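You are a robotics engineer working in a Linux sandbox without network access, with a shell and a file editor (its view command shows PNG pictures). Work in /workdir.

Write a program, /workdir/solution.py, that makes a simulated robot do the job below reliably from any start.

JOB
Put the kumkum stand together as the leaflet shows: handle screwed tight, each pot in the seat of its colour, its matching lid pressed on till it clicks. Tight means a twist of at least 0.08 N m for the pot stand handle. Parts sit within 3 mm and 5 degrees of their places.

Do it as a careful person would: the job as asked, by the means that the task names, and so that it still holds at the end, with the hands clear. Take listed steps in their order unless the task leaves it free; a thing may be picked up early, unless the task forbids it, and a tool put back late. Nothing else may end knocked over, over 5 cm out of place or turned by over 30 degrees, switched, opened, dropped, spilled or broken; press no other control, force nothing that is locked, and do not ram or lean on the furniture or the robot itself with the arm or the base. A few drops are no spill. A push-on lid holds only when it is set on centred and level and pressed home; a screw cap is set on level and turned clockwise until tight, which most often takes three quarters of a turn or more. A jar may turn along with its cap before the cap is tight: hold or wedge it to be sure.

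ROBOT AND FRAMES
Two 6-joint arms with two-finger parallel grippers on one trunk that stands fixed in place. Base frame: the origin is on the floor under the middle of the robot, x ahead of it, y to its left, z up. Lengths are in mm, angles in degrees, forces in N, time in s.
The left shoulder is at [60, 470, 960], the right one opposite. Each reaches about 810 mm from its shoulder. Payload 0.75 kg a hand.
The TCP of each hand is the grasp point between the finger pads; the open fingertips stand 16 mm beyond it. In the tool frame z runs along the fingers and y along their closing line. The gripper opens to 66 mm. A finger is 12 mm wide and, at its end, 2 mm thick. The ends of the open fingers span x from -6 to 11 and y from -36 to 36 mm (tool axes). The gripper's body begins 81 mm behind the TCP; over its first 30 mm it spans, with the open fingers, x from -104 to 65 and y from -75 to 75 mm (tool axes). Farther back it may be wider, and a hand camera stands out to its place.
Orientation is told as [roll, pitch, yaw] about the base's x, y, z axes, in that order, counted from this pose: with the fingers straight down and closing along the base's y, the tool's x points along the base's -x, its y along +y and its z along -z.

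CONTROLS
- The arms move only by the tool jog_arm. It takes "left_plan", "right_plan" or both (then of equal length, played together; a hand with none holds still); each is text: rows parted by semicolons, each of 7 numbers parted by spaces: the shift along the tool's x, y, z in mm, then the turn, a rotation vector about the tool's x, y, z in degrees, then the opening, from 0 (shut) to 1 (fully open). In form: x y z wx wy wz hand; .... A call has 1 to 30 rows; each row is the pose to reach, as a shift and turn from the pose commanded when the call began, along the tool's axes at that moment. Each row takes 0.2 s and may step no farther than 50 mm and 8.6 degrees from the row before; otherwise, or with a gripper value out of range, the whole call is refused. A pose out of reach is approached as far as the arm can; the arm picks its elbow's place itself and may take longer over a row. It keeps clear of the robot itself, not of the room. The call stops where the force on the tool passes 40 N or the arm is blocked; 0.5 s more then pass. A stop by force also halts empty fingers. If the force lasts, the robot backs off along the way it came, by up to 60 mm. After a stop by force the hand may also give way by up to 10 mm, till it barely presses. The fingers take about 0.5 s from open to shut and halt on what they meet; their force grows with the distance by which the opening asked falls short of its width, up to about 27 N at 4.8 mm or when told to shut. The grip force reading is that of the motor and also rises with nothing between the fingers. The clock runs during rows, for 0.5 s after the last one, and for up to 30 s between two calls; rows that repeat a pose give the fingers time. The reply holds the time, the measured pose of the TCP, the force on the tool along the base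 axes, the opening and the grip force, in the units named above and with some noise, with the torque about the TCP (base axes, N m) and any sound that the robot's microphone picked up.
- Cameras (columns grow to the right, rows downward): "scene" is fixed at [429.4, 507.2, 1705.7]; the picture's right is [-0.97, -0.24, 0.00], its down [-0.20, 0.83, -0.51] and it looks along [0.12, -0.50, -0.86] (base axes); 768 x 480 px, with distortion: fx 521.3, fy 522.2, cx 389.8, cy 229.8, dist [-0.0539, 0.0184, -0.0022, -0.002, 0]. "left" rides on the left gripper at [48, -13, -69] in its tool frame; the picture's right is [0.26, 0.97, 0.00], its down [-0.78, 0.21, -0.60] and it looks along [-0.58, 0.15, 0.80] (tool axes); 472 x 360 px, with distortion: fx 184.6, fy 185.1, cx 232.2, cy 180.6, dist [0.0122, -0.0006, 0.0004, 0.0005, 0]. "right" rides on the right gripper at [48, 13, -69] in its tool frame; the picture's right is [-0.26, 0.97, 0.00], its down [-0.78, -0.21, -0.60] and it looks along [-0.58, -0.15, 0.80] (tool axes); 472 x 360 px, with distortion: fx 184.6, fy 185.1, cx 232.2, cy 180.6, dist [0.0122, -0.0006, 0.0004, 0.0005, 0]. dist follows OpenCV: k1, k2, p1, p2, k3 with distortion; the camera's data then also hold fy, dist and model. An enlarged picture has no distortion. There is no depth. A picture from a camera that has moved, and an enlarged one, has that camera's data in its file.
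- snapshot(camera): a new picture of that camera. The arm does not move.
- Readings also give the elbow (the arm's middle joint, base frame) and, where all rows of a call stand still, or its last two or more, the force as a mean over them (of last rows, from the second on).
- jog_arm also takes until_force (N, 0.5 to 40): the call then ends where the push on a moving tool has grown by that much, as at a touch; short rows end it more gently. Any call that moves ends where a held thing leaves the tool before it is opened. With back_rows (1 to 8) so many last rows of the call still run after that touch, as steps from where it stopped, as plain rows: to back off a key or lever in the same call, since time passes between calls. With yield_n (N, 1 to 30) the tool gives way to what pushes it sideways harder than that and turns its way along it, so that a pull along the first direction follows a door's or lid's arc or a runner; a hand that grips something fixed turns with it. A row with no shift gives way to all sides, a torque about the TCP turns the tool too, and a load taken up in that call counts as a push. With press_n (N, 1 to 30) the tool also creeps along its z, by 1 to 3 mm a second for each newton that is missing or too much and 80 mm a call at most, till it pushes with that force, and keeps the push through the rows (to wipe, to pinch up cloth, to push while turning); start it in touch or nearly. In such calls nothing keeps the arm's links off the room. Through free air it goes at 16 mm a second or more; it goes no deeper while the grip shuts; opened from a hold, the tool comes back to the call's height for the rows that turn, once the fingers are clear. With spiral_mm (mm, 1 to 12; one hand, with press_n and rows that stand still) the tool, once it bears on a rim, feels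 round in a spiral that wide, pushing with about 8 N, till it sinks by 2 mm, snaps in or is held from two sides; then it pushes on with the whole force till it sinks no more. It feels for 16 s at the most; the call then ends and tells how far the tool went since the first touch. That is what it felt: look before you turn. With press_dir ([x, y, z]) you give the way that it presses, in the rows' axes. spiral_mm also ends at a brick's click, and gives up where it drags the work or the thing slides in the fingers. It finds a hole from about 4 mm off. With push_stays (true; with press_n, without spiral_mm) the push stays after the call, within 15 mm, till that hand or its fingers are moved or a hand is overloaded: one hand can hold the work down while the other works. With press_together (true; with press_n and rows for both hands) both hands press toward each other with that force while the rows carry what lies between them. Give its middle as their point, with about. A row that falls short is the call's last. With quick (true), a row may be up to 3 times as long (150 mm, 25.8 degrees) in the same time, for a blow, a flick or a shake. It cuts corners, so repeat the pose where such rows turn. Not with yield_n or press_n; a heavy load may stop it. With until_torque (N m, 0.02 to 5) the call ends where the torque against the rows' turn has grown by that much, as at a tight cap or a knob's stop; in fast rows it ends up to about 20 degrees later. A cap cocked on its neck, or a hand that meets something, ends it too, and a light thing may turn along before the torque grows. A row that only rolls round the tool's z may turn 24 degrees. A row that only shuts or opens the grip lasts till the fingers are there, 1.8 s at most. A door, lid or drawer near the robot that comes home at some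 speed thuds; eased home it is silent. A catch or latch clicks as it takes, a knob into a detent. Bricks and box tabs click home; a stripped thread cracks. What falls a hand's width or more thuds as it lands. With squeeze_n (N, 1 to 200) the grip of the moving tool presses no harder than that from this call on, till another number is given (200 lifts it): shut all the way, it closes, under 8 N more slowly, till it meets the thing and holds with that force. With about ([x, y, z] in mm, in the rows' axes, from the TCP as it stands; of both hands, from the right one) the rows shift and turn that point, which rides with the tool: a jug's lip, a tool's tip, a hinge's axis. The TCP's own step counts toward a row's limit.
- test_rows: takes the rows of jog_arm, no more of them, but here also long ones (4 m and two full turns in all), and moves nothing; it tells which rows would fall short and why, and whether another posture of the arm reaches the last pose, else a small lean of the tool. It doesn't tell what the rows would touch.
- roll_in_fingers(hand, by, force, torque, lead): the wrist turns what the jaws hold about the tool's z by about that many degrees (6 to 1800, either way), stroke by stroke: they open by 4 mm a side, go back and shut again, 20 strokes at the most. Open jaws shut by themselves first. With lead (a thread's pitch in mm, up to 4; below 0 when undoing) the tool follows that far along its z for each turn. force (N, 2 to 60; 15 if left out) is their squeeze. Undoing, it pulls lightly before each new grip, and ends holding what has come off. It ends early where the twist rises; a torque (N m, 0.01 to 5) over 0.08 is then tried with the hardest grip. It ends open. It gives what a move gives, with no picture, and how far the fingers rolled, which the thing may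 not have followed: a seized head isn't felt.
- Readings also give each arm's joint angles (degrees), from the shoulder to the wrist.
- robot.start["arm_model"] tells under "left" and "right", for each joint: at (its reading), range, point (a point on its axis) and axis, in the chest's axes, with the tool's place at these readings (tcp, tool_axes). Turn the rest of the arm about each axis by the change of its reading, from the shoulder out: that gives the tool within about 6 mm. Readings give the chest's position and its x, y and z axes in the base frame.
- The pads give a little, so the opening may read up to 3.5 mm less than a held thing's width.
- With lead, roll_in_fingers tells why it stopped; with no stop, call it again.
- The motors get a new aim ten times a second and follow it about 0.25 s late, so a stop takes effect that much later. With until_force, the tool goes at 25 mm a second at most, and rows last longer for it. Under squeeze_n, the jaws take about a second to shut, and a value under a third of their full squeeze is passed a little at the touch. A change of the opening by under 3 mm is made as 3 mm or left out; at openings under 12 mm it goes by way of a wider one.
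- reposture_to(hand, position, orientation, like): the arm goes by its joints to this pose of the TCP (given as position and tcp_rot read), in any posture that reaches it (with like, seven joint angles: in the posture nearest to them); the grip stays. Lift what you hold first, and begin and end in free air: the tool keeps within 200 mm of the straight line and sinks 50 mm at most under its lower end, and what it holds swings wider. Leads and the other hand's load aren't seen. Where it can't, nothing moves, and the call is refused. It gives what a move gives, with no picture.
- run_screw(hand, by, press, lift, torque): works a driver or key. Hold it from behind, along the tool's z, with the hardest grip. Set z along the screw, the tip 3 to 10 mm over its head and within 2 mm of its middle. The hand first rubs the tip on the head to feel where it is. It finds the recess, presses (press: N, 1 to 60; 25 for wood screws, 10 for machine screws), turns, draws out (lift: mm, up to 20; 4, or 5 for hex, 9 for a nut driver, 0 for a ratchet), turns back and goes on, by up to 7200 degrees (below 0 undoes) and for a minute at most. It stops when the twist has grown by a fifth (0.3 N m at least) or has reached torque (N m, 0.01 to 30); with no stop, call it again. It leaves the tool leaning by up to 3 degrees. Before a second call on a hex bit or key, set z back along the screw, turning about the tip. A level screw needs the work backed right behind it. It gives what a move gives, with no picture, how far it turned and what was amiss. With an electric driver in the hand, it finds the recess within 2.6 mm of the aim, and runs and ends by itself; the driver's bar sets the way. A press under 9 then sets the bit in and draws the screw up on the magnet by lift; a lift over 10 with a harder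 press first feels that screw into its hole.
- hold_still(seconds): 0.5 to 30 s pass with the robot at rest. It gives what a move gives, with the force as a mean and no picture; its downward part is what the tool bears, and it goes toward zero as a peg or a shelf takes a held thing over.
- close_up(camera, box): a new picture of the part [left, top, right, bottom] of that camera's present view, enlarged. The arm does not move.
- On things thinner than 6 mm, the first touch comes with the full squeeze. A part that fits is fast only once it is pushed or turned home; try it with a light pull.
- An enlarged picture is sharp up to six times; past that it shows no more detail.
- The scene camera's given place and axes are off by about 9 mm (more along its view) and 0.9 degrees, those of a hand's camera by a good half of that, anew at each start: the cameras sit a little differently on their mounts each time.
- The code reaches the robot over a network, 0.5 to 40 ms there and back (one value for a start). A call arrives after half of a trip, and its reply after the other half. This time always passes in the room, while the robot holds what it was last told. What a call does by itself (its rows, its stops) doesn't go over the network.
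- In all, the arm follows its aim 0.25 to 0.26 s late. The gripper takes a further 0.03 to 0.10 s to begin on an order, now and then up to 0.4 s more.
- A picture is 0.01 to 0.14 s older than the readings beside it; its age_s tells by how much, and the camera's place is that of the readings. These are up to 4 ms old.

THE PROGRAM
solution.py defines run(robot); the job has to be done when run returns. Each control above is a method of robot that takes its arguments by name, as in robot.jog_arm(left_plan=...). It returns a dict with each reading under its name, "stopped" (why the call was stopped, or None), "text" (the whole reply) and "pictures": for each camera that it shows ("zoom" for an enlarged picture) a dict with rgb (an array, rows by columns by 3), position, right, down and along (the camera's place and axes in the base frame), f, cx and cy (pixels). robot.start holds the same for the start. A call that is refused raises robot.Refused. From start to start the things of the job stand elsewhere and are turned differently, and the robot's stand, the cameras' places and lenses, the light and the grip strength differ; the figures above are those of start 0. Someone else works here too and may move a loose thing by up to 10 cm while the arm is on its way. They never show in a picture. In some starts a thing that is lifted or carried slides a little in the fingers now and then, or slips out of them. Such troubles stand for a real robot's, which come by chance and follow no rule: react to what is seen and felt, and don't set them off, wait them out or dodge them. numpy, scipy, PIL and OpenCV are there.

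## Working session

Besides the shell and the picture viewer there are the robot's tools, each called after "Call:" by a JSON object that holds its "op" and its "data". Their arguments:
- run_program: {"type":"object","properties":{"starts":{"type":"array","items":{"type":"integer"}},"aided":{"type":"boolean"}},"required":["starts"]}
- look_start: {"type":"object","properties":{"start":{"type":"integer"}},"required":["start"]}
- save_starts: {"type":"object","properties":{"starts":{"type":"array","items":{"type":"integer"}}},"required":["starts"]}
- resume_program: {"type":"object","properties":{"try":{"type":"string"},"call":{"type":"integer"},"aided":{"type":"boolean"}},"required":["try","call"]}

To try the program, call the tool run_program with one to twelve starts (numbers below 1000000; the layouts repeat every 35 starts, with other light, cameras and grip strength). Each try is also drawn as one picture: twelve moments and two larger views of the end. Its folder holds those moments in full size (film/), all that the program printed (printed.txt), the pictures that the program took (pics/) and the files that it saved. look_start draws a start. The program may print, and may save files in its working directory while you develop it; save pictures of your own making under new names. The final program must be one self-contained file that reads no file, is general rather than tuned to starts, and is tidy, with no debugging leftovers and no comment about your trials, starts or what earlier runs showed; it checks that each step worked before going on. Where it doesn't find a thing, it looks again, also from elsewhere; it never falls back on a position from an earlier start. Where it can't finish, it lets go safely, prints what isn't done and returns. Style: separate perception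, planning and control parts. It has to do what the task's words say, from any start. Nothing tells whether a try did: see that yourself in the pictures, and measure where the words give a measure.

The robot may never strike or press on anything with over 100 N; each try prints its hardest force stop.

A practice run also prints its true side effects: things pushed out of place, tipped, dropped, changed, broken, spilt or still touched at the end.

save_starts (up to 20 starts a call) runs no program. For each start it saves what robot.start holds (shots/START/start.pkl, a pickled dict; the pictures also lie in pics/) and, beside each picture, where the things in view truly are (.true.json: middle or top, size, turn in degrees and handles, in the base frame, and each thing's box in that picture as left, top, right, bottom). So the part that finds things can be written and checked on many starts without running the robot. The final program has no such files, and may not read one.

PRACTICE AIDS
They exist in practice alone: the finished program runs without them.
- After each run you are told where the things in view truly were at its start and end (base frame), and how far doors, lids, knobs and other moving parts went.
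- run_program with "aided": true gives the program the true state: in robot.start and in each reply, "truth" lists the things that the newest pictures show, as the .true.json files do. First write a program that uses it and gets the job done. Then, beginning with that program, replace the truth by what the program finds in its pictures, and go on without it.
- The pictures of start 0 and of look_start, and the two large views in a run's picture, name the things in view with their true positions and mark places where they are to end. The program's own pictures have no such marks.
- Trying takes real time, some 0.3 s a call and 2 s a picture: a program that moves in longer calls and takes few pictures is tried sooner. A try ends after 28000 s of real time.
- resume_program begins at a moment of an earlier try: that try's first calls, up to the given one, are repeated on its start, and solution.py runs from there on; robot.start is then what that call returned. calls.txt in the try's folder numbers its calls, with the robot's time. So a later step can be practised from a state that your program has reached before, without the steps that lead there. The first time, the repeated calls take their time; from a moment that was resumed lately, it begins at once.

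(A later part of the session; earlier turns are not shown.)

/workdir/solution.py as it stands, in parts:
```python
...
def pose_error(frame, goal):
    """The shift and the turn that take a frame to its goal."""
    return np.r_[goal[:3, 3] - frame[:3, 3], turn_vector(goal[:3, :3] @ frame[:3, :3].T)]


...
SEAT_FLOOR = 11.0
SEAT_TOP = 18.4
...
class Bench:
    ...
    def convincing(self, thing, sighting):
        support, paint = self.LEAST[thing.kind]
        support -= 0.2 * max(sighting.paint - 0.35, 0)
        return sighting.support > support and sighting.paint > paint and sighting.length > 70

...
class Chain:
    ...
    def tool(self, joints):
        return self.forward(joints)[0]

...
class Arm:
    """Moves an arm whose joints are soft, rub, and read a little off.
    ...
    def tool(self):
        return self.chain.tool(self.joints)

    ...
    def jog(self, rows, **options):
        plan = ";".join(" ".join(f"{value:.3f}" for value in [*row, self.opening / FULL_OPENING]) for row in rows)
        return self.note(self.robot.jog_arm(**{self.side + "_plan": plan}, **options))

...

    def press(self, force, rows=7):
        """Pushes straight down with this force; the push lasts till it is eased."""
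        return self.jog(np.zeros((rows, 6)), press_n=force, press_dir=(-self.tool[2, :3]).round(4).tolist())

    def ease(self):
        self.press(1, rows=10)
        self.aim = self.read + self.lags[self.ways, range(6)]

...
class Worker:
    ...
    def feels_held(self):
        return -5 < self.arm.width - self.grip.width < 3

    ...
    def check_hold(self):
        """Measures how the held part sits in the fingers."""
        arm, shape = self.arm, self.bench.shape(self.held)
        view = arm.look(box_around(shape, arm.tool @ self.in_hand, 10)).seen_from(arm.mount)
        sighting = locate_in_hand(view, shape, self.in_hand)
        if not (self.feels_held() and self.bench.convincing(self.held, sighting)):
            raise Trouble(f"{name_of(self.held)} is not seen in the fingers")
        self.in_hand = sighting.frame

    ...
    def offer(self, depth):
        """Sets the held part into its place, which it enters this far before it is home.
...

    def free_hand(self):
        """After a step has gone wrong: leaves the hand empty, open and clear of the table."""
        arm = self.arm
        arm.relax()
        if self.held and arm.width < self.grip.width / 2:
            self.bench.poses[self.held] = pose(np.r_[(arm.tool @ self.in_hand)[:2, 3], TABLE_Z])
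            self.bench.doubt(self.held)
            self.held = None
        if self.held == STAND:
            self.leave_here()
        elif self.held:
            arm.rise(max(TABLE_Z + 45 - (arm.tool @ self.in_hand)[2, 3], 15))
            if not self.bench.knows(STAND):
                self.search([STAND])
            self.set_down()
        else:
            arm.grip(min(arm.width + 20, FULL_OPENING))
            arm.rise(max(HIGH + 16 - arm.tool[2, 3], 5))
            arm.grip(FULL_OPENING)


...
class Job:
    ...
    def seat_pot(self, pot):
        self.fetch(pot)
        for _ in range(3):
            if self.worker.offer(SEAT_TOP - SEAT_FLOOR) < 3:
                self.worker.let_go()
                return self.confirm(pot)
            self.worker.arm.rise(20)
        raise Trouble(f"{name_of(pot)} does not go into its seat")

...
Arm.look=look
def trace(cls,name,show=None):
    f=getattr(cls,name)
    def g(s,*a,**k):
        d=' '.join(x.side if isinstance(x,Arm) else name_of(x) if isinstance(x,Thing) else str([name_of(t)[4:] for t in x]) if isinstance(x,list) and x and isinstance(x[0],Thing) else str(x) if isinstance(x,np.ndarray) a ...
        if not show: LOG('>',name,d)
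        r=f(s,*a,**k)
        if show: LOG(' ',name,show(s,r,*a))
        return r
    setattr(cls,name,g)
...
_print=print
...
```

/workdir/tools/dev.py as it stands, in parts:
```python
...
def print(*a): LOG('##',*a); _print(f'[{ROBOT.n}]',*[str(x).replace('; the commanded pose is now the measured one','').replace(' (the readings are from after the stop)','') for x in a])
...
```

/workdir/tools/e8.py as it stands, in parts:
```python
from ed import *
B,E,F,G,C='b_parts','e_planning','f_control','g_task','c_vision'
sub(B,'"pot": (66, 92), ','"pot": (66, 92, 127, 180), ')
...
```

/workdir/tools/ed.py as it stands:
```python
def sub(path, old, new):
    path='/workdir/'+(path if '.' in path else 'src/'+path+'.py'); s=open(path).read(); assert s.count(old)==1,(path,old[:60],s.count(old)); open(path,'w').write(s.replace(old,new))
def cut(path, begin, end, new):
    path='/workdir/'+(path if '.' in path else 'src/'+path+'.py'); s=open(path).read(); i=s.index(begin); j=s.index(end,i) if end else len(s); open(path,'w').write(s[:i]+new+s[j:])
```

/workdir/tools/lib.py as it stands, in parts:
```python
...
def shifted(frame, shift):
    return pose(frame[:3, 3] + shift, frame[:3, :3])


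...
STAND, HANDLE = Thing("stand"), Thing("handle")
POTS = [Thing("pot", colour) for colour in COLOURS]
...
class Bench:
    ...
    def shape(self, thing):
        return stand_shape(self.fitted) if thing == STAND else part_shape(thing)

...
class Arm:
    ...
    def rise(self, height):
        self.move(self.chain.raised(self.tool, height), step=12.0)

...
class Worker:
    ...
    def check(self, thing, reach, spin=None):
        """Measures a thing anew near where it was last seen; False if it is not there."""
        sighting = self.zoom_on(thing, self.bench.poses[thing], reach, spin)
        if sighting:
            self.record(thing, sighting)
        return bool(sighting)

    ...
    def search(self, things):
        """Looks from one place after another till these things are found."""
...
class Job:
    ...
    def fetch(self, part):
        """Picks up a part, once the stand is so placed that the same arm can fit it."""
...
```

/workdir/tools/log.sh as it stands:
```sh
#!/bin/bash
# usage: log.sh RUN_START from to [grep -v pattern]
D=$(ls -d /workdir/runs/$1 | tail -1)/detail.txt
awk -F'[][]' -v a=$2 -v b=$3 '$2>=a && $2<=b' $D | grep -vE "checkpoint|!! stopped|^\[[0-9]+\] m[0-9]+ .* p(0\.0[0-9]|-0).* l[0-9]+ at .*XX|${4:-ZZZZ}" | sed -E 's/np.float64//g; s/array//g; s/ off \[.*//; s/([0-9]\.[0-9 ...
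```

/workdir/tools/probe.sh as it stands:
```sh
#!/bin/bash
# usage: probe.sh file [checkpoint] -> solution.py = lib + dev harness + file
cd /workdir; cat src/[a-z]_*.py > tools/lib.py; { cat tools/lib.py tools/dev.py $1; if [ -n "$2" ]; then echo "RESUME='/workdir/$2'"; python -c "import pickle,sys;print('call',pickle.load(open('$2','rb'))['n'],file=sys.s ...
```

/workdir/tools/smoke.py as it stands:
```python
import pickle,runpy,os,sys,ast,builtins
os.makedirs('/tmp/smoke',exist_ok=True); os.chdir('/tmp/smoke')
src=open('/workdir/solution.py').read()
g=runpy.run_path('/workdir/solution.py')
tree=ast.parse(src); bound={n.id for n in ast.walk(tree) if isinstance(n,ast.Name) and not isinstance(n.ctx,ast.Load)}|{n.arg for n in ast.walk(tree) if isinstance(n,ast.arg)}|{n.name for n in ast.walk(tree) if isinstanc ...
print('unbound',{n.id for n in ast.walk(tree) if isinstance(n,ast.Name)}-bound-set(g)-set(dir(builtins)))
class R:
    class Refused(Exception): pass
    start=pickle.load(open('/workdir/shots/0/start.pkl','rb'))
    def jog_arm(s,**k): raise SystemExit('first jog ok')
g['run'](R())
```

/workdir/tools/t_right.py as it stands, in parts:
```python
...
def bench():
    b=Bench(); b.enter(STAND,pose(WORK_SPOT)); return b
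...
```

Call:
{"op": "resume_program", "data": {"try": "runs/045_start9", "call": 319}}

```text
start 9: the program ran to its end; ended at 674 s after 132 calls; force stops 0; side effects: none; picture: runs/046_start9/film.png
truly, at the start (base frame, mm): three-seat pot stand middle [580.0, 10.0, 754.0], turned -88.0 degrees; red powder pot middle [529.0, 252.0, 762.0], turned -91.0 degrees; yellow powder pot middle [607.0, 250.0, 762.0], turned -91.0 degrees; green powder pot middle [527.0, 162.0, 762.0], turned -91.0 degrees; pot stand handle middle [594.0, -298.0, 791.0], turned -97.0 degrees; red pot lid middle [516.0, -288.0, 763.0], turned -97.0 degrees; yellow pot lid middle [527.0, -199.0, 763.0], turned -97.0 degrees; green pot lid middle [605.0, -209.0, 763.0], turned -97.0 degrees; pot lid tray middle [559.0, -248.0, 748.0], turned -97.0 degrees
truly, at the end (base frame, mm): three-seat pot stand middle [342.0, 17.0, 754.0], turned -98.0 degrees; red powder pot middle [309.0, 67.0, 768.0], turned -135.0 degrees; yellow powder pot middle [296.0, -24.0, 768.0], turned -65.0 degrees; green powder pot middle [381.0, 11.0, 768.0], turned 142.0 degrees; pot stand handle middle [329.0, 18.0, 803.0], turned -73.0 degrees; red pot lid middle [309.0, 67.0, 797.0], turned -3.0 degrees; yellow pot lid middle [296.0, -24.0, 797.0], turned -80.0 degrees; green pot lid middle [381.0, 11.0, 797.0], turned -134.0 degrees; pot lid tray middle [558.0, -248.0, 748.0], turned -97.0 degrees; powder pot tray middle [566.0, 206.0, 746.0], turned -91.0 degrees
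[451] The kumkum stand is put together.
[451] real 170
```

```bash
cd /workdir; tools/probe.sh tools/none.py; python tools/smoke.py | tail -3
```

```text
unbound set()first jog ok
```

Call:
{"op": "run_program", "data": {"starts": [16,17,19,20,21,22]}}

```text
start 16: the program ran to its end; ended at 792 s after 534 calls; force stops 0; side effects: none; picture: runs/047_start16/film.png
truly, at the start (base frame, mm): three-seat pot stand middle [511.0, -14.0, 754.0], turned -106.0 degrees; red powder pot middle [482.0, 245.0, 762.0], turned -90.0 degrees; yellow powder pot middle [560.0, 245.0, 762.0], turned -90.0 degrees; green powder pot middle [482.0, 155.0, 762.0], turned -90.0 degrees; pot stand handle middle [541.0, -298.0, 791.0], turned -103.0 degrees; red pot lid middle [466.0, -280.0, 763.0], turned -103.0 degrees; yellow pot lid middle [486.0, -192.0, 763.0], turned -103.0 degrees; green pot lid middle [562.0, -210.0, 763.0], turned -103.0 degrees; powder pot tray middle [520.0, 200.0, 746.0], turned -90.0 degrees; pot lid tray middle [513.0, -245.0, 748.0], turned -103.0 degrees
truly, at the end (base frame, mm): three-seat pot stand middle [310.0, 3.0, 754.0], turned 149.0 degrees; red powder pot middle [370.0, 14.0, 768.0], turned 158.0 degrees; yellow powder pot middle [292.0, 61.0, 768.0], turned -165.0 degrees; green powder pot middle [290.0, -31.0, 768.0], turned -43.0 degrees; pot stand handle middle [317.0, 15.0, 803.0], turned -158.0 degrees; red pot lid middle [370.0, 14.0, 797.0], turned -136.0 degrees; yellow pot lid middle [292.0, 61.0, 797.0], turned -18.0 degrees; green pot lid middle [290.0, -31.0, 797.0], turned -69.0 degrees; pot lid tray middle [512.0, -245.0, 748.0], turned -104.0 degrees; powder pot tray middle [520.0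, 200.0, 746.0], turned -90.0 degrees
[534] The kumkum stand is put together.
[534] real 720

start 17: the program ran to its end; ended at 816 s after 527 calls; force stops 0; side effects: none; picture: runs/047_start17/film.png
truly, at the start (base frame, mm): three-seat pot stand middle [533.0, -59.0, 754.0], turned -83.0 degrees; red powder pot middle [485.0, 211.0, 762.0], turned -99.0 degrees; yellow powder pot middle [562.0, 198.0, 762.0], turned -99.0 degrees; green powder pot middle [470.0, 122.0, 762.0], turned -99.0 degrees; pot stand handle middle [567.0, -345.0, 791.0], turned -85.0 degrees; red pot lid middle [489.0, -351.0, 763.0], turned -85.0 degrees; yellow pot lid middle [482.0, -261.0, 763.0], turned -85.0 degrees; green pot lid middle [560.0, -255.0, 763.0], turned -85.0 degrees; powder pot tray middle [515.0, 160.0, 746.0], turned -99.0 degrees; pot lid tray middle [524.0, -303.0, 748.0], turned -85.0 degrees
truly, at the end (base frame, mm): three-seat pot stand middle [311.0, 13.0, 754.0], turned -87.0 degrees; red powder pot middle [269.0, 57.0, 768.0], turned -143.0 degrees; yellow powder pot middle [273.0, -35.0, 768.0], turned -42.0 degrees; green powder pot middle [350.0, 15.0, 768.0], turned 115.0 degrees; pot stand handle middle [297.0, 13.0, 803.0], turned -29.0 degrees; red pot lid middle [269.0, 57.0, 797.0], turned -36.0 degrees; yellow pot lid middle [273.0, -35.0, 797.0], turned -50.0 degrees; green pot lid middle [350.0, 15.0, 797.0], turned 41.0 degrees; pot lid tray middle [522.0, -304.0, 748.0], turned -86.0 degrees; powder pot tray middle [515.0, 160.0, 746.0], turned -99.0 degrees
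[54] Trouble: the stand is not seen where it was
[439] Trouble: the right arm stopped: stopped in row 8 (right hand): the held thing left the tool
[527] The kumkum stand is put together.
[527] real 734

start 19: the program ran to its end; ended at 787 s after 533 calls; force stops 0; side effects: none; picture: runs/047_start19/film.png
truly, at the start (base frame, mm): three-seat pot stand middle [564.0, -25.0, 754.0], turned -92.0 degrees; red powder pot middle [532.0, 245.0, 762.0], turned -90.0 degrees; yellow powder pot middle [610.0, 245.0, 762.0], turned -90.0 degrees; green powder pot middle [532.0, 155.0, 762.0], turned -90.0 degrees; pot stand handle middle [618.0, -266.0, 791.0], turned -81.0 degrees; red pot lid middle [541.0, -278.0, 763.0], turned -81.0 degrees; yellow pot lid middle [527.0, -189.0, 763.0], turned -81.0 degrees; green pot lid middle [604.0, -177.0, 763.0], turned -81.0 degrees; pot lid tray middle [572.0, -228.0, 748.0], turned -81.0 degrees; powder pot tray middle [570.0, 200.0, 746.0], turned -90.0 degrees
truly, at the end (base frame, mm): three-seat pot stand middle [314.0, 16.0, 754.0], turned -95.0 degrees; red powder pot middle [279.0, 65.0, 768.0], turned -157.0 degrees; yellow powder pot middle [271.0, -27.0, 768.0], turned 22.0 degrees; green powder pot middle [355.0, 13.0, 768.0], turned 172.0 degrees; pot stand handle middle [301.0, 17.0, 803.0], turned -41.0 degrees; red pot lid middle [279.0, 65.0, 797.0], turned 2.0 degrees; yellow pot lid middle [271.0, -27.0, 797.0], turned -39.0 degrees; green pot lid middle [355.0, 13.0, 797.0], turned 38.0 degrees; pot lid tray middle [570.0, -228.0, 748.0], turned -82.0 degrees; powder pot tray middle [570.0, 200.0, 746.0], turned -90.0 degrees
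[327] Trouble: the green pot does not go into its seat
[533] The kumkum stand is put together.
[533] real 734

start 20: the program ran to its end; ended at 674 s after 451 calls; force stops 0; side effects: none; picture: runs/047_start20/film.png
truly, at the start (base frame, mm): three-seat pot stand middle [510.0, -75.0, 754.0], turned -81.0 degrees; red powder pot middle [478.0, 183.0, 762.0], turned -83.0 degrees; yellow powder pot middle [556.0, 192.0, 762.0], turned -83.0 degrees; green powder pot middle [489.0, 94.0, 762.0], turned -83.0 degrees; pot stand handle middle [578.0, -336.0, 791.0], turned -96.0 degrees; red pot lid middle [500.0, -328.0, 763.0], turned -96.0 degrees; yellow pot lid middle [509.0, -239.0, 763.0], turned -96.0 degrees; green pot lid middle [587.0, -247.0, 763.0], turned -96.0 degrees; pot lid tray middle [543.0, -288.0, 748.0], turned -96.0 degrees; powder pot tray middle [521.0, 143.0, 746.0], turned -83.0 degrees
truly, at the end (base frame, mm): three-seat pot stand middle [326.0, 13.0, 754.0], turned -88.0 degrees; red powder pot middle [284.0, 57.0, 768.0], turned -127.0 degrees; yellow powder pot middle [289.0, -34.0, 768.0], turned -41.0 degrees; green powder pot middle [366.0, 15.0, 768.0], turned 168.0 degrees; pot stand handle middle [313.0, 13.0, 803.0], turned -61.0 degrees; red pot lid middle [284.0, 57.0, 797.0], turned -117.0 degrees; yellow pot lid middle [289.0, -34.0, 797.0], turned -63.0 degrees; pot lid tray middle [542.0, -287.0, 748.0], turned -96.0 degrees; powder pot tray middle [521.0, 143.0, 746.0], turned -83.0 degrees
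[451] The kumkum stand is put together.
[451] real 593

start 21: the program ran to its end; ended at 876 s after 617 calls; force stops 0; side effects: none; picture: runs/047_start21/film.png
truly, at the start (base frame, mm): three-seat pot stand middle [532.0, -19.0, 754.0], turned -62.0 degrees; red powder pot middle [483.0, 249.0, 762.0], turned -90.0 degrees; yellow powder pot middle [561.0, 249.0, 762.0], turned -90.0 degrees; green powder pot middle [483.0, 159.0, 762.0], turned -90.0 degrees; pot stand handle middle [563.0, -302.0, 791.0], turned -91.0 degrees; red pot lid middle [485.0, -301.0, 763.0], turned -91.0 degrees; yellow pot lid middle [486.0, -211.0, 763.0], turned -91.0 degrees; green pot lid middle [564.0, -212.0, 763.0], turned -91.0 degrees; pot lid tray middle [524.0, -257.0, 748.0], turned -91.0 degrees; powder pot tray middle [521.0, 204.0, 746.0], turned -90.0 degrees
truly, at the end (base frame, mm): three-seat pot stand middle [325.0, 16.0, 754.0], turned -90.0 degrees; red powder pot middle [286.0, 62.0, 768.0], turned -149.0 degrees; yellow powder pot middle [286.0, -30.0, 768.0], turned -53.0 degrees; green powder pot middle [365.0, 15.0, 768.0], turned 131.0 degrees; pot stand handle middle [312.0, 16.0, 803.0], turned -67.0 degrees; red pot lid middle [286.0, 62.0, 797.0], turned 5.0 degrees; yellow pot lid middle [286.0, -30.0, 797.0], turned -58.0 degrees; green pot lid middle [365.0, 15.0, 797.0], turned -117.0 degrees; pot lid tray middle [523.0, -257.0, 748.0], turned -91.0 degrees; powder pot tray middle [521.0, 204.0, 746.0], turned -90.0 degrees
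[617] The kumkum stand is put together.
[617] real 809

start 22: the program ran to its end; ended at 857 s after 528 calls; force stops 0; side effects: none; picture: runs/047_start22/film.png
truly, at the start (base frame, mm): three-seat pot stand middle [533.0, 10.0, 754.0], turned -90.0 degrees; red powder pot middle [477.0, 290.0, 762.0], turned -91.0 degrees; yellow powder pot middle [555.0, 289.0, 762.0], turned -91.0 degrees; green powder pot middle [476.0, 200.0, 762.0], turned -91.0 degrees; pot stand handle middle [560.0, -242.0, 791.0], turned -72.0 degrees; red pot lid middle [486.0, -266.0, 763.0], turned -72.0 degrees; yellow pot lid middle [458.0, -180.0, 763.0], turned -72.0 degrees; green pot lid middle [533.0, -156.0, 763.0], turned -72.0 degrees; powder pot tray middle [515.0, 245.0, 746.0], turned -91.0 degrees; pot lid tray middle [508.0, -212.0, 748.0], turned -72.0 degrees
truly, at the end (base frame, mm): three-seat pot stand middle [325.0, 6.0, 754.0], turned -90.0 degrees; red powder pot middle [285.0, 52.0, 768.0], turned -147.0 degrees; yellow powder pot middle [284.0, -40.0, 768.0], turned -59.0 degrees; green powder pot middle [365.0, 6.0, 768.0], turned 142.0 degrees; pot stand handle middle [311.0, 6.0, 803.0], turned -31.0 degrees; red pot lid middle [285.0, 52.0, 797.0], turned -128.0 degrees; yellow pot lid middle [284.0, -40.0, 797.0], turned -39.0 degrees; green pot lid middle [365.0, 6.0, 797.0], turned 49.0 degrees; powder pot tray middle [515.0, 245.0, 746.0], turned -91.0 degrees; pot lid tray middle [507.0, -212.0, 748.0], turned -73.0 degrees
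[276] Trouble: the green pot is not seen in the fingers
[316] Trouble: the green pot is not seen in the fingers
[437] Trouble: the right arm stopped: stopped in row 5 (right hand): the held thing left the tool
[528] The kumkum stand is put together.
[528] real 797
```

```bash
cd /workdir; ls runs/047_start20/film | tr '\n' ' '; python -c "
import cv2
im=cv2.imread('runs/047_start20/film.png'); print(im.shape)
h,w=im.shape[:2]; c=im[int(h*0.58):]; cv2.imwrite('view/a.png',cv2.resize(c,None,fx=1300/w,fy=1300/w,interpolation=cv2.INTER_AREA))"; W=140 tools/log.sh 047_start19 278 328 "route|grip|record|grasp" | head -50
```

```text
00_0s.png 01_23s.png 02_58s.png 03_89s.png 04_118s.png 05_147s.png 06_216s.png 07_269s.png 08_343s.png 09_427s.png 10_587s.png 11_674s.png (1000, 1280, 3)
[281] m112 green r23 s0.94 p0.61 l262 at [6.3 -1.2 18.3] d [0.1 -0.2 -0.1 0.2 0.1 -0.2]
[282] m113 stand s0.65 p0.64 l710 at [304.6 21.4 741.5] d [-0.2 -1.8 1.5 -0.9 0.5 0.3]
[285] settle [-0.2 0.6 0.2 0.1 -0.1 -0.2]
[286] m114 green r23 s0.93 p0.63 l263 at [6.3 -1.2 18.3] d [0. 0. 0. -0.1 0. 0.1]
[287] m115 stand s0.60 p0.56 l800 at [305.1 22.8 740.3] d [-0.1 0.2 -0.3 0.2 -0.1 -0.3]
[289] settle [-0.1 0. -0.5 0. -0.1 0.1]
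[291] settle [0.1 -0.5 0.4 -0.1 0.2 0.2]
[292] lower beyond -5.4 rest 8.3 err [-0.8 1.1 -8.3 0. 0.1 0.1]
[293] lower beyond 4.0 rest 8.1 err [-0.8 1.7 -8.1 0.5 0.2 -0.4]
[294] > offer 
[296] m116 green r23 s0.94 p0.59 l264 at [6.3 -1.3 18. ] d [0. -0.1 -0.3 0.3 0.2 -0.2]
[297] m117 stand s0.69 p0.68 l964 at [305.4 23.8 740.3] d [0.2 0.5 0.2 0.3 0.3 0.1]
[301] settle [0.5 -0.1 -0.9 -0.1 0. -0.1]
[302] m118 green r23 s0.94 p0.60 l262 at [6.2 -1.3 18. ] d [-0.1 -0. -0. 0. -0.1 -0.1]
[303] m119 stand s0.73 p0.57 l1024 at [305.7 23.7 740.3] d [-0.1 -0.1 0.1 -0. -0.1 -0.1]
[304] settle [0. 0.1 -0.7 -0.1 0. 0.2]
[308] settle [1.3 -0.2 -0. 0.1 -0.2 0.1]
[309] lower beyond -5.4 rest 8.5 err [-0.8 1.3 -8.5 0.1 0.1 -0.3]
[310] lower beyond 4.0 rest 8.3 err [-1. 1.4 -8.3 0.1 0.1 -0.2]
[311] > offer 
[313] m120 green r23 s0.94 p0.60 l263 at [6.3 -1.4 17.9] d [0.1 -0.1 -0.1 0.1 0.1 -0.1]
[314] m121 stand s0.69 p0.64 l698 at [306. 22.9 740.4] d [0. -0.8 0.2 -0.4 0.2 0.2]
[315] settle [-0.1 0.1 0.1 -0.1 0.1 0.3]
[316] m122 green r23 s0.93 p0.61 l262 at [6.3 -1.4 17.9] d [-0. 0. -0. -0. -0. 0.]
[317] m123 stand s0.64 p0.54 l802 at [305.9 23.8 739.7] d [-0.3 0.5 -0.5 0.2 -0.3 -0.2]
[321] settle [0.6 -0.1 0.5 0.1 0.1 0.1]
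[324] settle [-0.3 0.6 0.1 -0.1 -0. -0.4]
[325] lower beyond -5.4 rest 8.8 err [-0.5 0.7 -8.8 -0. -0. -0.5]
[326] lower beyond 4.0 rest 8.8 err [-1.3 1.6 -8.8 0.1 0.1 -0.8]
[327] ## Trouble: the green pot does not go into its seat
[327] > free_hand 
```

View /workdir/view/a.png

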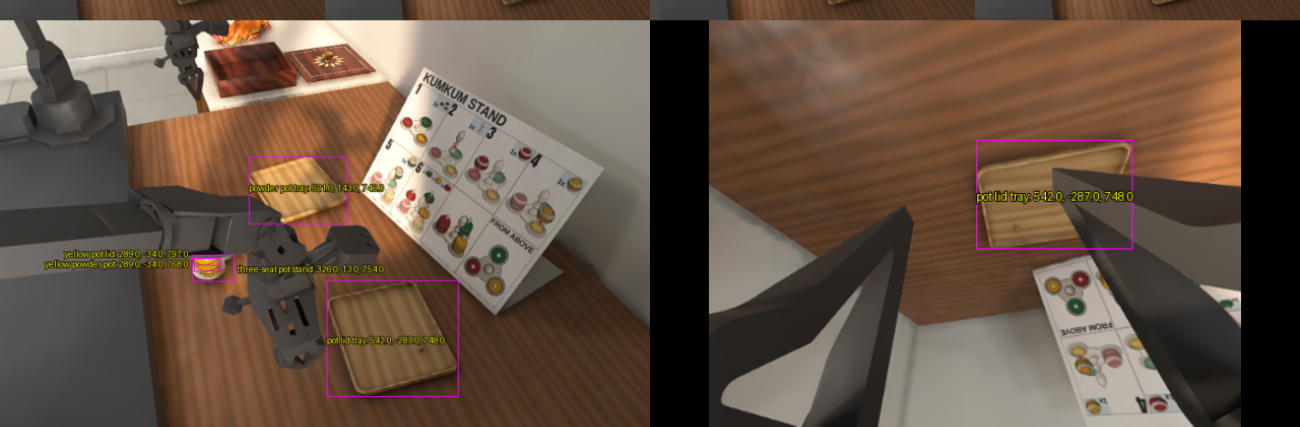

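```bash
cd /workdir; cat > tools/stat.py <<'EOF'
import re,sys,glob
for d in sorted(sum((glob.glob(f'/workdir/runs/{a}*') for a in sys.argv[1:]),[])):
    L=open(d+'/detail.txt').read().split('\n'); out=[]; cur=None
    for l in L:
        m=re.search(r'> (set_handle|seat_pot|press_lid) ?(the (\w))?',l)
        if m: out.append(' '+m[1][-3:]+(m[3] or '')+':')
        m=re.search(r'lower beyond 4.0 rest (\S+)',l)
        if m: out.append(f'{float(m[1]):.0f},')
        if 'heard' in l: out.append('*' if 'snap' in l else '!')
        if '> survey' in l: out.append('s')
        if '> tighten' in l: out.append('t')
        if 'grip_handle' in l: out.append('g')
        if 'Trouble' in l: out.append('#')
    print(d.split('/')[-1],''.join(out))
EOF
python tools/stat.py 045 047; grep -n -E "m[0-9]+ green r23" runs/047_start20/detail.txt | tail -3 | cut -c1-120;  W=140 tools/log.sh 047_start22 262 277 "route|grasp|record"; W=140 tools/log.sh 047_start22 310 317 "route|grasp|record"; W=140 tools/log.sh 047_start17 40 55 "route|settle|grasp"
```

```text
045_start15 sssss dle:4,ggggtgt potr:s0, poty:0, potg:7,0, lidg:sss0,* lidy:2,* lidr:1,*
045_start3 sss dle:s4,ggggtgt potr:s0, poty:7,0, potg:9,1, lidg:s2,* lidy:2,* lidr:1,*
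045_start8 sssssssss dle:s4,ggggt potr:s0, poty:1, potg:1, lidg:s1,* lidy:3,* lidr:2,*
045_start9 sss dle:s4,ggggt potr:0, poty:0, potg:2, lidg:s#s lidg:s#s lidg:s#s lidg:s#s lidg:s#s lidg:s#ssssss
047_start16 sssss dle:4,ggggtgt potr:1, poty:1, potg:gt1, lidg:s0,* lidy:2,* lidr:2,*
047_start17 sssssss#s dle:4,ggggt potr:s0, poty:1, potg:4,1, lidg:s1,* lidy:3,* lidr:# lidr:ss2,*
047_start19 sss dle:5,ggggt potr:0, poty:1, potg:8,8,9,# potg:s6,1, lidg:s1,* lidy:3,* lidr:2,*
047_start20 ss dle:4,ggggtgt potr:s0, poty:1, potg:1, lidg:s2,* lidy:3,* lidr:2,*
047_start21 ss dle:4,ggggtgtgtgtgt potr:s0, poty:gt0, potg:8,0, lidg:s1,* lidy:3,* lidr:2,*
047_start22 sss dle:s5,ggggt potr:s-0, poty:0, potg:# potg:ss# potg:ss1, lidg:s0,* lidy:# lidy:s2,* lidr:2,*
384:[343] m129 green r23 s0.85 p0.83 l138 at [ 7.9 -0.2 35.3] d [-0.   0.  -0.   0.  -0.1  0. ]
402:[362] m132 green r23 s0.82 p0.91 l230 at [362.8  18.  778.8] d [ 0.3 -0.1 -0.8 -0.1 -0.3 -0. ]
403:[362] m133 green r23 s0.82 p0.91 l230 at [362.8  18.  778.8] d [ 0.3 -0.1 -0.8 -0.1 -0.3 -0. ]
[264] grip 66.0 0.1
[265] m117 green r23 s0.54 p0.44 l404 at [477.1 203.6 744.6] d [2.7 3.7 -0.5 0.8 1.1 -1.7]
[267] m118 green r23 s0.88 p0.50 l388 at [476.8 204. 745.8] d [-0.3 0.4 1.2 0.1 -1. -0. ]
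[268] grip 66.0 0.0
[271] settle [-0.2 -0.9 0.4 -0. -0. -0.1]
[272] grip 45.6 26.4
[274] m119 green r23 s0.89 p0.65 l298 at [5. 0.3 27.5] d [-0.6 0.3 0.2 0.1 -0.3 -0. ]
[274] > offer 
[276] m120 green r23 s0.95 p0.13 l293 at [5.3 -0.2 28.8] d [0.4 -0.4 1.4 1.4 0.1 -1.2]
[276] ## Trouble: the green pot is not seen in the fingers
[276] > free_hand 
[310] grip 45.6 26.5
[312] m140 green r23 s0.91 p0.61 l296 at [5.3 0.4 27.4] d [-0.5 0.5 0. -0.3 -0.5 0.3]
[312] > offer 
[316] m141 green r23 s0.94 p0.12 l304 at [6.6 -0.1 32.1] d [1.3 -0.5 4.8 1.3 -0.2 -1. ]
[316] ## Trouble: the green pot is not seen in the fingers
[316] > free_hand 
[40] m89 green r23 s0.83 p0.74 l460 at [477.4 144.4 735.7] d [-1. 0.9 0.5 0.7 1.4 -0.7]
[40] record the green pot 1.20 [478.8 143.2 737.5] -1
[40] > survey ['stand', 'handle', 'red pot', 'yellow pot', 'green pot', 'green lid', 'yellow lid', 'red lid'] [600. 330. 745.]
[43] m90 None r12 s0.22 p0.25 l240 at [516.3 165.2 745.9] d [0.3 0.2 0.9 -0.9 0.3 0. ]
[43] m91 None r12 s0.27 p0.25 l306 at [483.5 241.7 751.1] d [-2.5 4.7 6.1 -1. 0.4 -0. ]
[43] m92 None r12 s0.30 p0.25 l140 at [458.7 310.1 744.8] d [8.7 -1.9 -0.2 0.4 -0.3 -0. ]
[43] m93 None r12 s0.90 p0.25 l26 at [614.6 156.8 743.4] d [2.6 -2.2 -1.6 -0.4 0.7 -0. ]
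[43] > survey ['stand', 'handle', 'red pot', 'yellow pot', 'green pot', 'green lid', 'yellow lid', 'red lid'] [600. -350. 745.]
[43] > park 
[49] m94 None r12 s0.29 p0.25 l176 at [470.5 -364.9 741.4] d [2.5 0.1 -3.6 -0.6 -0.6 -0.3]
[49] m95 None r12 s0.61 p0.25 l305 at [569.8 -346.2 743.7] d [2.8 0.8 -1.3 -0.7 1.9 -1.5]
[49] m96 None r12 s0.27 p0.25 l214 at [757. -204.2 746.1] d [4. 1.8 1.1 2.2 0.8 0.1]
[49] m97 None r12 s0.32 p0.25 l156 at [460.1 -309.3 756.4] d [-1.9 -4.3 11.4 3.1 -2. -1. ]
[50] m98 None r12 s0.69 p0.25 l308 at [570. -345.9 745.6] d [0.2 0.3 1.9 0.8 -1.5 0.7]
[50] record the handle 0.82 [570. -346.1 745.5] -1
[50] > bring_stand 
[50] > carry_stand 
[50] > take the stand
[53] grip 66.0 0.1
[54] m99 stand s0.23 p-0.04 l1334 at [529.6 -96.3 738.7] d [4. -32.5 -1.4 1.8 -1.9 -17.8]
[54] ## Trouble: the stand is not seen where it was
[54] > free_hand 
```

```bash
cd /workdir/tools; cat > e10.py <<'EOF'
from ed import *
sub('g_task','''        if not (self.feels_held() and self.bench.convincing(self.held, sighting)):''','''        seen = self.bench.convincing(self.held, sighting._replace(paint=max(sighting.paint, 0.35)))
        if not (seen and self.feels_held()):''')
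sub('f_control','''    def press(self, force, rows=7):
        """Pushes straight down with this force; the push lasts till it is eased."""
        return self.jog(np.zeros((rows, 6)), press_n=force, press_dir=(-self.tool[2, :3]).round(4).tolist())
''','''    def press(self, force, rows=7, **options):
        """Pushes straight down with this force; the push lasts till it is eased."""
        return self.jog(np.zeros((rows, 6)), press_n=force, press_dir=(-self.tool[2, :3]).round(4).tolist(), **options)
''')
sub('g_task','''    def free_hand(self):''','''    def feel_in(self):
        """Feels round for the seat with a part that rests on its rim. Returns how far it has sunk."""
        height = self.arm.tool[2, 3]
        self.arm.press(6, spiral_mm=3)
        self.arm.ease()
        return height - self.arm.tool[2, 3]

    def free_hand(self):''')
sub('g_task','''            if self.worker.offer(SEAT_TOP - SEAT_FLOOR) < 3:
''','''            rest = self.worker.offer(SEAT_TOP - SEAT_FLOOR)
            if rest < 3 or rest - self.worker.feel_in() < 3:
''')
EOF
python e10.py; cat > p12.py <<'EOF'
LAST=5
_press=Arm.press
def press_(s,f,*a,**k):
    t0=s.tool; r=_press(s,f,*a,**k)
    if k: _print('spiral',pose_error(t0,s.tool),r['stopped'],[l for l in r['text'].split('\n') if ':' not in l[:22] or 'spiral' in l or 'heard' in l][:4], r['clock'])
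    return r
Arm.press=press_
EOF
cd ..; tools/probe.sh tools/p12.py runs/047_start19/ck_4_1.pkl; sed -i 's/^def trace(cls,name,show=None):/def trace(cls,name,show=None):/' solution.py; python tools/smoke.py | tail -3
```

```text
unbound set()call 261
first jog ok
```

Call:
{"op": "resume_program", "data": {"try": "runs/047_start19", "call": 261}}

```text
start 19: the program ran to its end; ended at 447 s after 40 calls; force stops 0; side effects: none; picture: runs/048_start19/film.png
truly, at the start (base frame, mm): three-seat pot stand middle [564.0, -25.0, 754.0], turned -92.0 degrees; red powder pot middle [532.0, 245.0, 762.0], turned -90.0 degrees; yellow powder pot middle [610.0, 245.0, 762.0], turned -90.0 degrees; green powder pot middle [532.0, 155.0, 762.0], turned -90.0 degrees; pot stand handle middle [618.0, -266.0, 791.0], turned -81.0 degrees; red pot lid middle [541.0, -278.0, 763.0], turned -81.0 degrees; yellow pot lid middle [527.0, -189.0, 763.0], turned -81.0 degrees; green pot lid middle [604.0, -177.0, 763.0], turned -81.0 degrees; pot lid tray middle [572.0, -228.0, 748.0], turned -81.0 degrees; powder pot tray middle [570.0, 200.0, 746.0], turned -90.0 degrees
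truly, at the end (base frame, mm): three-seat pot stand middle [314.0, 16.0, 754.0], turned -95.0 degrees; red powder pot middle [278.0, 64.0, 768.0], turned -156.0 degrees; yellow powder pot middle [271.0, -27.0, 768.0], turned 21.0 degrees; green powder pot middle [353.0, 13.0, 768.0], turned 145.0 degrees; pot stand handle middle [301.0, 17.0, 803.0], turned -41.0 degrees; red pot lid middle [539.0, -278.0, 763.0], turned -82.0 degrees; yellow pot lid middle [526.0, -189.0, 763.0], turned -82.0 degrees; green pot lid middle [603.0, -178.0, 763.0], turned -82.0 degrees; powder pot tray middle [570.0, 200.0, 746.0], turned -90.0 degrees; pot lid tray middle [570.0, -228.0, 748.0], turned -82.0 degrees
[301] The kumkum stand is put together.
[301] real 56
```

```bash
cd /workdir; W=140 tools/log.sh 048_start19 280 301 "route|grip|grasp|settle" | head -30; python tools/stat.py 048
```

```text
[280] m3 green r23 s0.93 p0.57 l286 at [5.9 0.2 26.5] d [0.2 -0. -0.1 0. 0.2 -0. ]
[281] m4 stand s0.60 p0.56 l970 at [304.7 22. 740.4] d [-0.1 -1.2 0.4 -0.2 -0.9 0.2]
[281] record the stand 0.87 [303.7 22.2 740.4] -4
[286] m5 green r23 s0.91 p0.57 l286 at [5.9 0.2 26.5] d [-0. -0. -0. 0. -0.1 -0. ]
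[287] m6 stand s0.58 p0.48 l1048 at [303.8 22.4 740.4] d [0.1 0.2 0.1 -0. 0.3 -0. ]
[287] record the stand 0.82 [303.3 22.5 740.3] -4
[294] lower beyond -5.4 rest 7.8 err [-0.7 0.6 -7.8 0.2 0.2 -0.1]
[295] lower beyond 4.0 rest 0.1 err [0.2 0. -0.1 0.2 -0.2 -0.1]
[295] > let_go 
[299] > confirm the green pot
[300] m7 stand s0.63 p0.45 l1910 at [303. 22.3 740.2] d [-0.3 -0.2 -0.1 -0.3 -0. -0.1]
[300] record the stand 0.86 [302.7 22.5 740.2] -4
[301] m8 green r23 s0.84 p0.65 l407 at [355.3 18.9 751.4] d [-0.2 -0.2 -0.1 0.1 0.4 -0.3]
[301] m9 green r23 s0.68 p0.63 l408 at [355.9 17.6 749.8] d [0.4 -1.5 -1.7 -1.4 -1.4 0. ]
[301] ## The kumkum stand is put together.
[301] ## real 56
048_start19  potg:0,
```

```bash
cd /workdir; cat >> tools/p12.py <<'EOF'
BIAS=np.zeros(3); _al=aligned
def aligned(*a): return shifted(_al(*a),BIAS)
def probe(j):
    global BIAS
    w=j.worker; j.fetch(POTS[2])
    for b in ((2.6,0),(0,2.6),(-2.6,0),(0,-2.6),(2.5,2.5)):
        BIAS=np.r_[b,0.]; r=w.offer(7.4); s0=w.bench.poses[STAND]; t0=w.arm.reply['clock']
        sunk=w.feel_in() if r>3 else 0
        w.check(STAND,6); _print(b,f'rest {r:.1f} sunk {sunk:.1f}','stand moved',pose_error(s0,w.bench.poses[STAND]),'t',w.arm.reply['clock']-t0); w.arm.rise(20)
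EOF
tools/probe.sh tools/p12.py runs/047_start19/ck_4_1.pkl
```

```text
call 261
```

Call:
{"op": "resume_program", "data": {"try": "runs/047_start19", "call": 261}}

```text
start 19: the program ran to its end; ended at 560 s after 103 calls; force stops 0; side effects: green pot is still touched; picture: runs/049_start19/film.png
truly, at the start (base frame, mm): three-seat pot stand middle [564.0, -25.0, 754.0], turned -92.0 degrees; red powder pot middle [532.0, 245.0, 762.0], turned -90.0 degrees; yellow powder pot middle [610.0, 245.0, 762.0], turned -90.0 degrees; green powder pot middle [532.0, 155.0, 762.0], turned -90.0 degrees; pot stand handle middle [618.0, -266.0, 791.0], turned -81.0 degrees; red pot lid middle [541.0, -278.0, 763.0], turned -81.0 degrees; yellow pot lid middle [527.0, -189.0, 763.0], turned -81.0 degrees; green pot lid middle [604.0, -177.0, 763.0], turned -81.0 degrees; pot lid tray middle [572.0, -228.0, 748.0], turned -81.0 degrees; powder pot tray middle [570.0, 200.0, 746.0], turned -90.0 degrees
truly, at the end (base frame, mm): three-seat pot stand middle [315.0, 17.0, 754.0], turned -94.0 degrees; red powder pot middle [278.0, 65.0, 768.0], turned -155.0 degrees; yellow powder pot middle [272.0, -26.0, 768.0], turned 21.0 degrees; green powder pot middle [358.0, 22.0, 786.0], turned 149.0 degrees; pot stand handle middle [301.0, 18.0, 803.0], turned -41.0 degrees; red pot lid middle [539.0, -278.0, 763.0], turned -82.0 degrees; yellow pot lid middle [526.0, -189.0, 763.0], turned -82.0 degrees; green pot lid middle [603.0, -178.0, 763.0], turned -82.0 degrees; powder pot tray middle [570.0, 200.0, 746.0], turned -90.0 degrees; pot lid tray middle [570.0, -228.0, 748.0], turned -82.0 degrees
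spiral [-2.7  2.5 -7.3  0.1 -0.4  0. ] stopped in row 7 (left hand): it sank and bears again, or is held from two sides; the commanded pose is now the measured one ["left joints allow a turn about the tool's z of: [60.0, -280.0]", 'the left tool went since the first touch: [-2.4, 2.3, -7.7]', 'stopped in row 7 (left hand): it sank and bears again, or is held from two sides; the commanded pose is now the measured one'] 441.6
spiral [ 0.1 -0.2 -0.   0.  -0.   0. ] None ["left joints allow a turn about the tool's z of: [60.0, -280.0]"] 444.1
(2.6, 0) rest 8.0 sunk 7.3 stand moved [-0.1  0.5 -0.3 -0.1  0.2  0.2] t 8.400000000000034
(0, 2.6) rest 0.2 sunk 0.0 stand moved [ 0.4  0.  -0.4  0.   0.   0. ] t 0.0
(-2.6, 0) rest 1.3 sunk 0.0 stand moved [ 0.2  0.2 -0.2 -0.1 -0.4 -0.1] t 0.0
spiral [ 3.8 -4.5 -0.2  0.5 -0.   1.1] None ["left joints allow a turn about the tool's z of: [40.0, -310.0]", 'the left tool went since the first touch: [3.5, -4.4, -0.2]'] 518.8
spiral [-0.2  0.9  0.   0.   0.  -0.1] None ["left joints allow a turn about the tool's z of: [40.0, -310.0]"] 521.3
(0, -2.6) rest 8.8 sunk 0.2 stand moved [ 0.  -0.2 -0.1  0.2 -0.4 -0.4] t 19.199999999999932
spiral [ 0.3  1.1  0.1 -1.3 -0.7 -4.6] None ["left joints allow a turn about the tool's z of: [70.0, -270.0]", 'the left tool went since the first touch: [0.4, 1.2, -0.2]'] 555.5
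spiral [ 0.1  0.2  0.1 -0.2  0.1 -0.2] None ["left joints allow a turn about the tool's z of: [70.0, -270.0]"] 558.0
(2.5, 2.5) rest 4.1 sunk -0.1 stand moved [ 1.   0.   0.2 -0.1  0.1 -0.8] t 19.299999999999955
[364] real 191
```

```bash
cd /workdir; sed -i 's/spiral_mm=3/spiral_mm=4/' src/g_task.py; grep -E "grip_handle|twist|> (tighten|screw|seat_pot|carry|bring_st)|!! " runs/047_start21/detail.txt | sed -E 's/np.float64//g; s/([0-9]\.[0-9]{3})[0-9]+/\1/g' | awk '/twist/{printf "%s ", $3; next}{print ""; printf "%s | ", substr($0,1,75)}' | head -48; echo; grep -E "record the stand" runs/047_start21/detail.txt | awk -F' off' '{print $1}' | sed -n '14,26p' | tr -s ' ' | cut -c1-70
```

```text
[26] > bring_stand  | 
[26] > carry_stand  | 
[50] > bring_stand  | 
[84] > screw_handle  | 0.000 
[108]   grip_handle ((-0.080), (0.000)) wrist -160 | 0.020 
[123]   grip_handle ((1.320), (0.019)) wrist -160 | 0.025 
[136]   grip_handle ((-0.144), (0.024)) wrist -161 | 
[138] !! stopped stopped in row 21 (right hand): the torque grew by the amo | 0.040 
[151]   grip_handle ((-0.453), (0.039)) wrist -160 | 
[151] > tighten  | 0.153 0.171 0.164 0.192 0.184 -0.006 
[178]   grip_handle ((5.718), (-0.005)) wrist -160 | 
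[178] > tighten  | 0.159 0.163 0.021 
[200]   grip_handle ((7.518), (0.020)) wrist -160 | 
[200] > tighten  | 0.121 0.262 0.192 -0.020 
[223]   grip_handle ((2.233), (-0.020)) wrist -160 | 
[223] > tighten  | 0.243 0.250 -0.000 
[245]   grip_handle ((5.656), (-0.000)) wrist -159 | 
[245] > tighten  | 0.013 0.142 0.125 0.255 0.277 
[267] > seat_pot the red pot | 
[267] > bring_stand  | 
[307] > seat_pot the yellow pot | 
[307] > bring_stand  | 
[307] > bring_stand  | 
[307] > carry_stand  | 
[330] > screw_handle  | 
[345] !! stopped stopped in row 2 (left hand): the torque grew by the amoun | 0.011 
[358]   grip_handle ((0.032), (0.011)) wrist -160 | 
[358] > tighten  | 0.178 0.185 
[417] > seat_pot the green pot | 
[417] > bring_stand  | 
[473] > bring_stand  | 
[518] !! heard: snap | 
[525] > bring_stand  | 
[560] !! heard: snap | 
[567] > bring_stand  | 
[607] !! heard: snap | 
[194] record the stand 1.11 [309. 16.9 740.2] 15
[217] record the stand 1.10 [309.4 20.4 740.1] 12
[239] record the stand 0.82 [308.2 20.8 740.1] 7
[266] record the stand 1.20 [309. 21.9 740.1] 1
[273] record the stand 1.08 [302. 19.3 739.7] 1
[287] record the stand 0.85 [299. 18.7 739.4] 2
[293] record the stand 0.84 [298.7 18.3 739.8] 2
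[306] record the stand 0.95 [299.1 18. 739.9] 2
[310] record the stand 0.99 [297.7 16.1 740. ] 2
[312] record the stand 0.98 [297.5 16.6 740. ] 2
[330] record the stand 0.98 [308.7 10.4 740. ] 1
[334] record the stand 1.01 [310.5 11.2 739.4] 1
[336] record the stand 1.00 [309.4 10.8 739.1] 1
```

```bash
cd /workdir; cat src/[a-z]_*.py > /tmp/s.py; awk 'length>120{print FILENAME":"FNR": "length}' src/*.py | tr '\n' ' '; python - <<'EOF'
import ast,re
s=open('/tmp/s.py').read(); t=ast.parse(s)
names=[n.name for n in ast.walk(t) if isinstance(n,(ast.FunctionDef,ast.ClassDef))]+[x.id for n in t.body if isinstance(n,ast.Assign) for y in n.targets for x in ast.walk(y) if isinstance(x,ast.Name)]
print('\nunused',[n for n in names if len(re.findall(r'\b'+n+r'\b',s))<2])
print('attrs',[a for a in set(re.findall(r'self\.(\w+)',s)) if len(re.findall(r'\.'+a+r'\b',s))<2 and f'def {a}' not in s])
for f in ast.walk(t):
    if isinstance(f,ast.FunctionDef):
        used={n.id for n in ast.walk(f) if isinstance(n,ast.Name) and isinstance(n.ctx,ast.Load)}
        un=[a.arg for a in f.args.args if a.arg not in used and a.arg!='self']+[n.id for n in ast.walk(f) if isinstance(n,ast.Name) and isinstance(n.ctx,ast.Store) and n.id not in used and n.id!='_']
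        if un: print(f.name,un)
print([ (i+1) for i,l in enumerate(s.split('\n')) if l.startswith('# ---') and s.split('\n')[i-1]=='' and (s.split('\n')[i-2]!='' or s.split('\n')[i-3]=='')])
EOF
awk 'length>120{print FILENAME":"FNR":"$0}' src/*.py | cut -c5-
```

```text
src/c_vision.py:115: 121 src/c_vision.py:275: 123 src/c_vision.py:399: 122 src/c_vision.py:420: 125 src/c_vision.py:444: 127 src/e_planning.py:115: 121 src/e_planning.py:151: 122 src/e_planning.py:198: 122 
unused []
attrs ['rgb', 'OUTLINE']
[12]
c_vision.py:115:        found = offsets[best[1]] + np.clip(0.25 * (before - after) / np.minimum(before - 2 * here + after, -1e-6), -1, 1)
c_vision.py:275:            pixels, normals, scale = view.project(points), view.normals(points, tangents), view.pixels_per_mm(frame[:3, 3])
c_vision.py:399:        return [(self.shape(other), self.poses[other]) for other in self.merits if other != thing and other not in rivals]
c_vision.py:420:        near = search_near(view, shape, guess, reach, others, spin=spin * (thing == STAND or has_fallen(guess)), depth=depth)
c_vision.py:444:            return max((measure(view, shape, guess, prior, [3, 3, 3, 4, 4, 4], others) for guess, prior in guesses), key=merit)
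e_planning.py:115:        return best_pose(chain, choices, points, posts(bench, [STAND, HANDLE]), 5.0, (UP * 50, WORK_SPOT - frame[:3, 3]))
e_planning.py:151:    return shifted(turned_about(tool, held[:3, 3], turn_between(held[:3, 2], target[:3, 2])), target[:3, 3] - held[:3, 3])
e_planning.py:198:    tools = [tool for tool in tools if best_pose(chain, [(0, tool)], points, obstacles, 3.0, spare=SPARE / 2) is not None]
```

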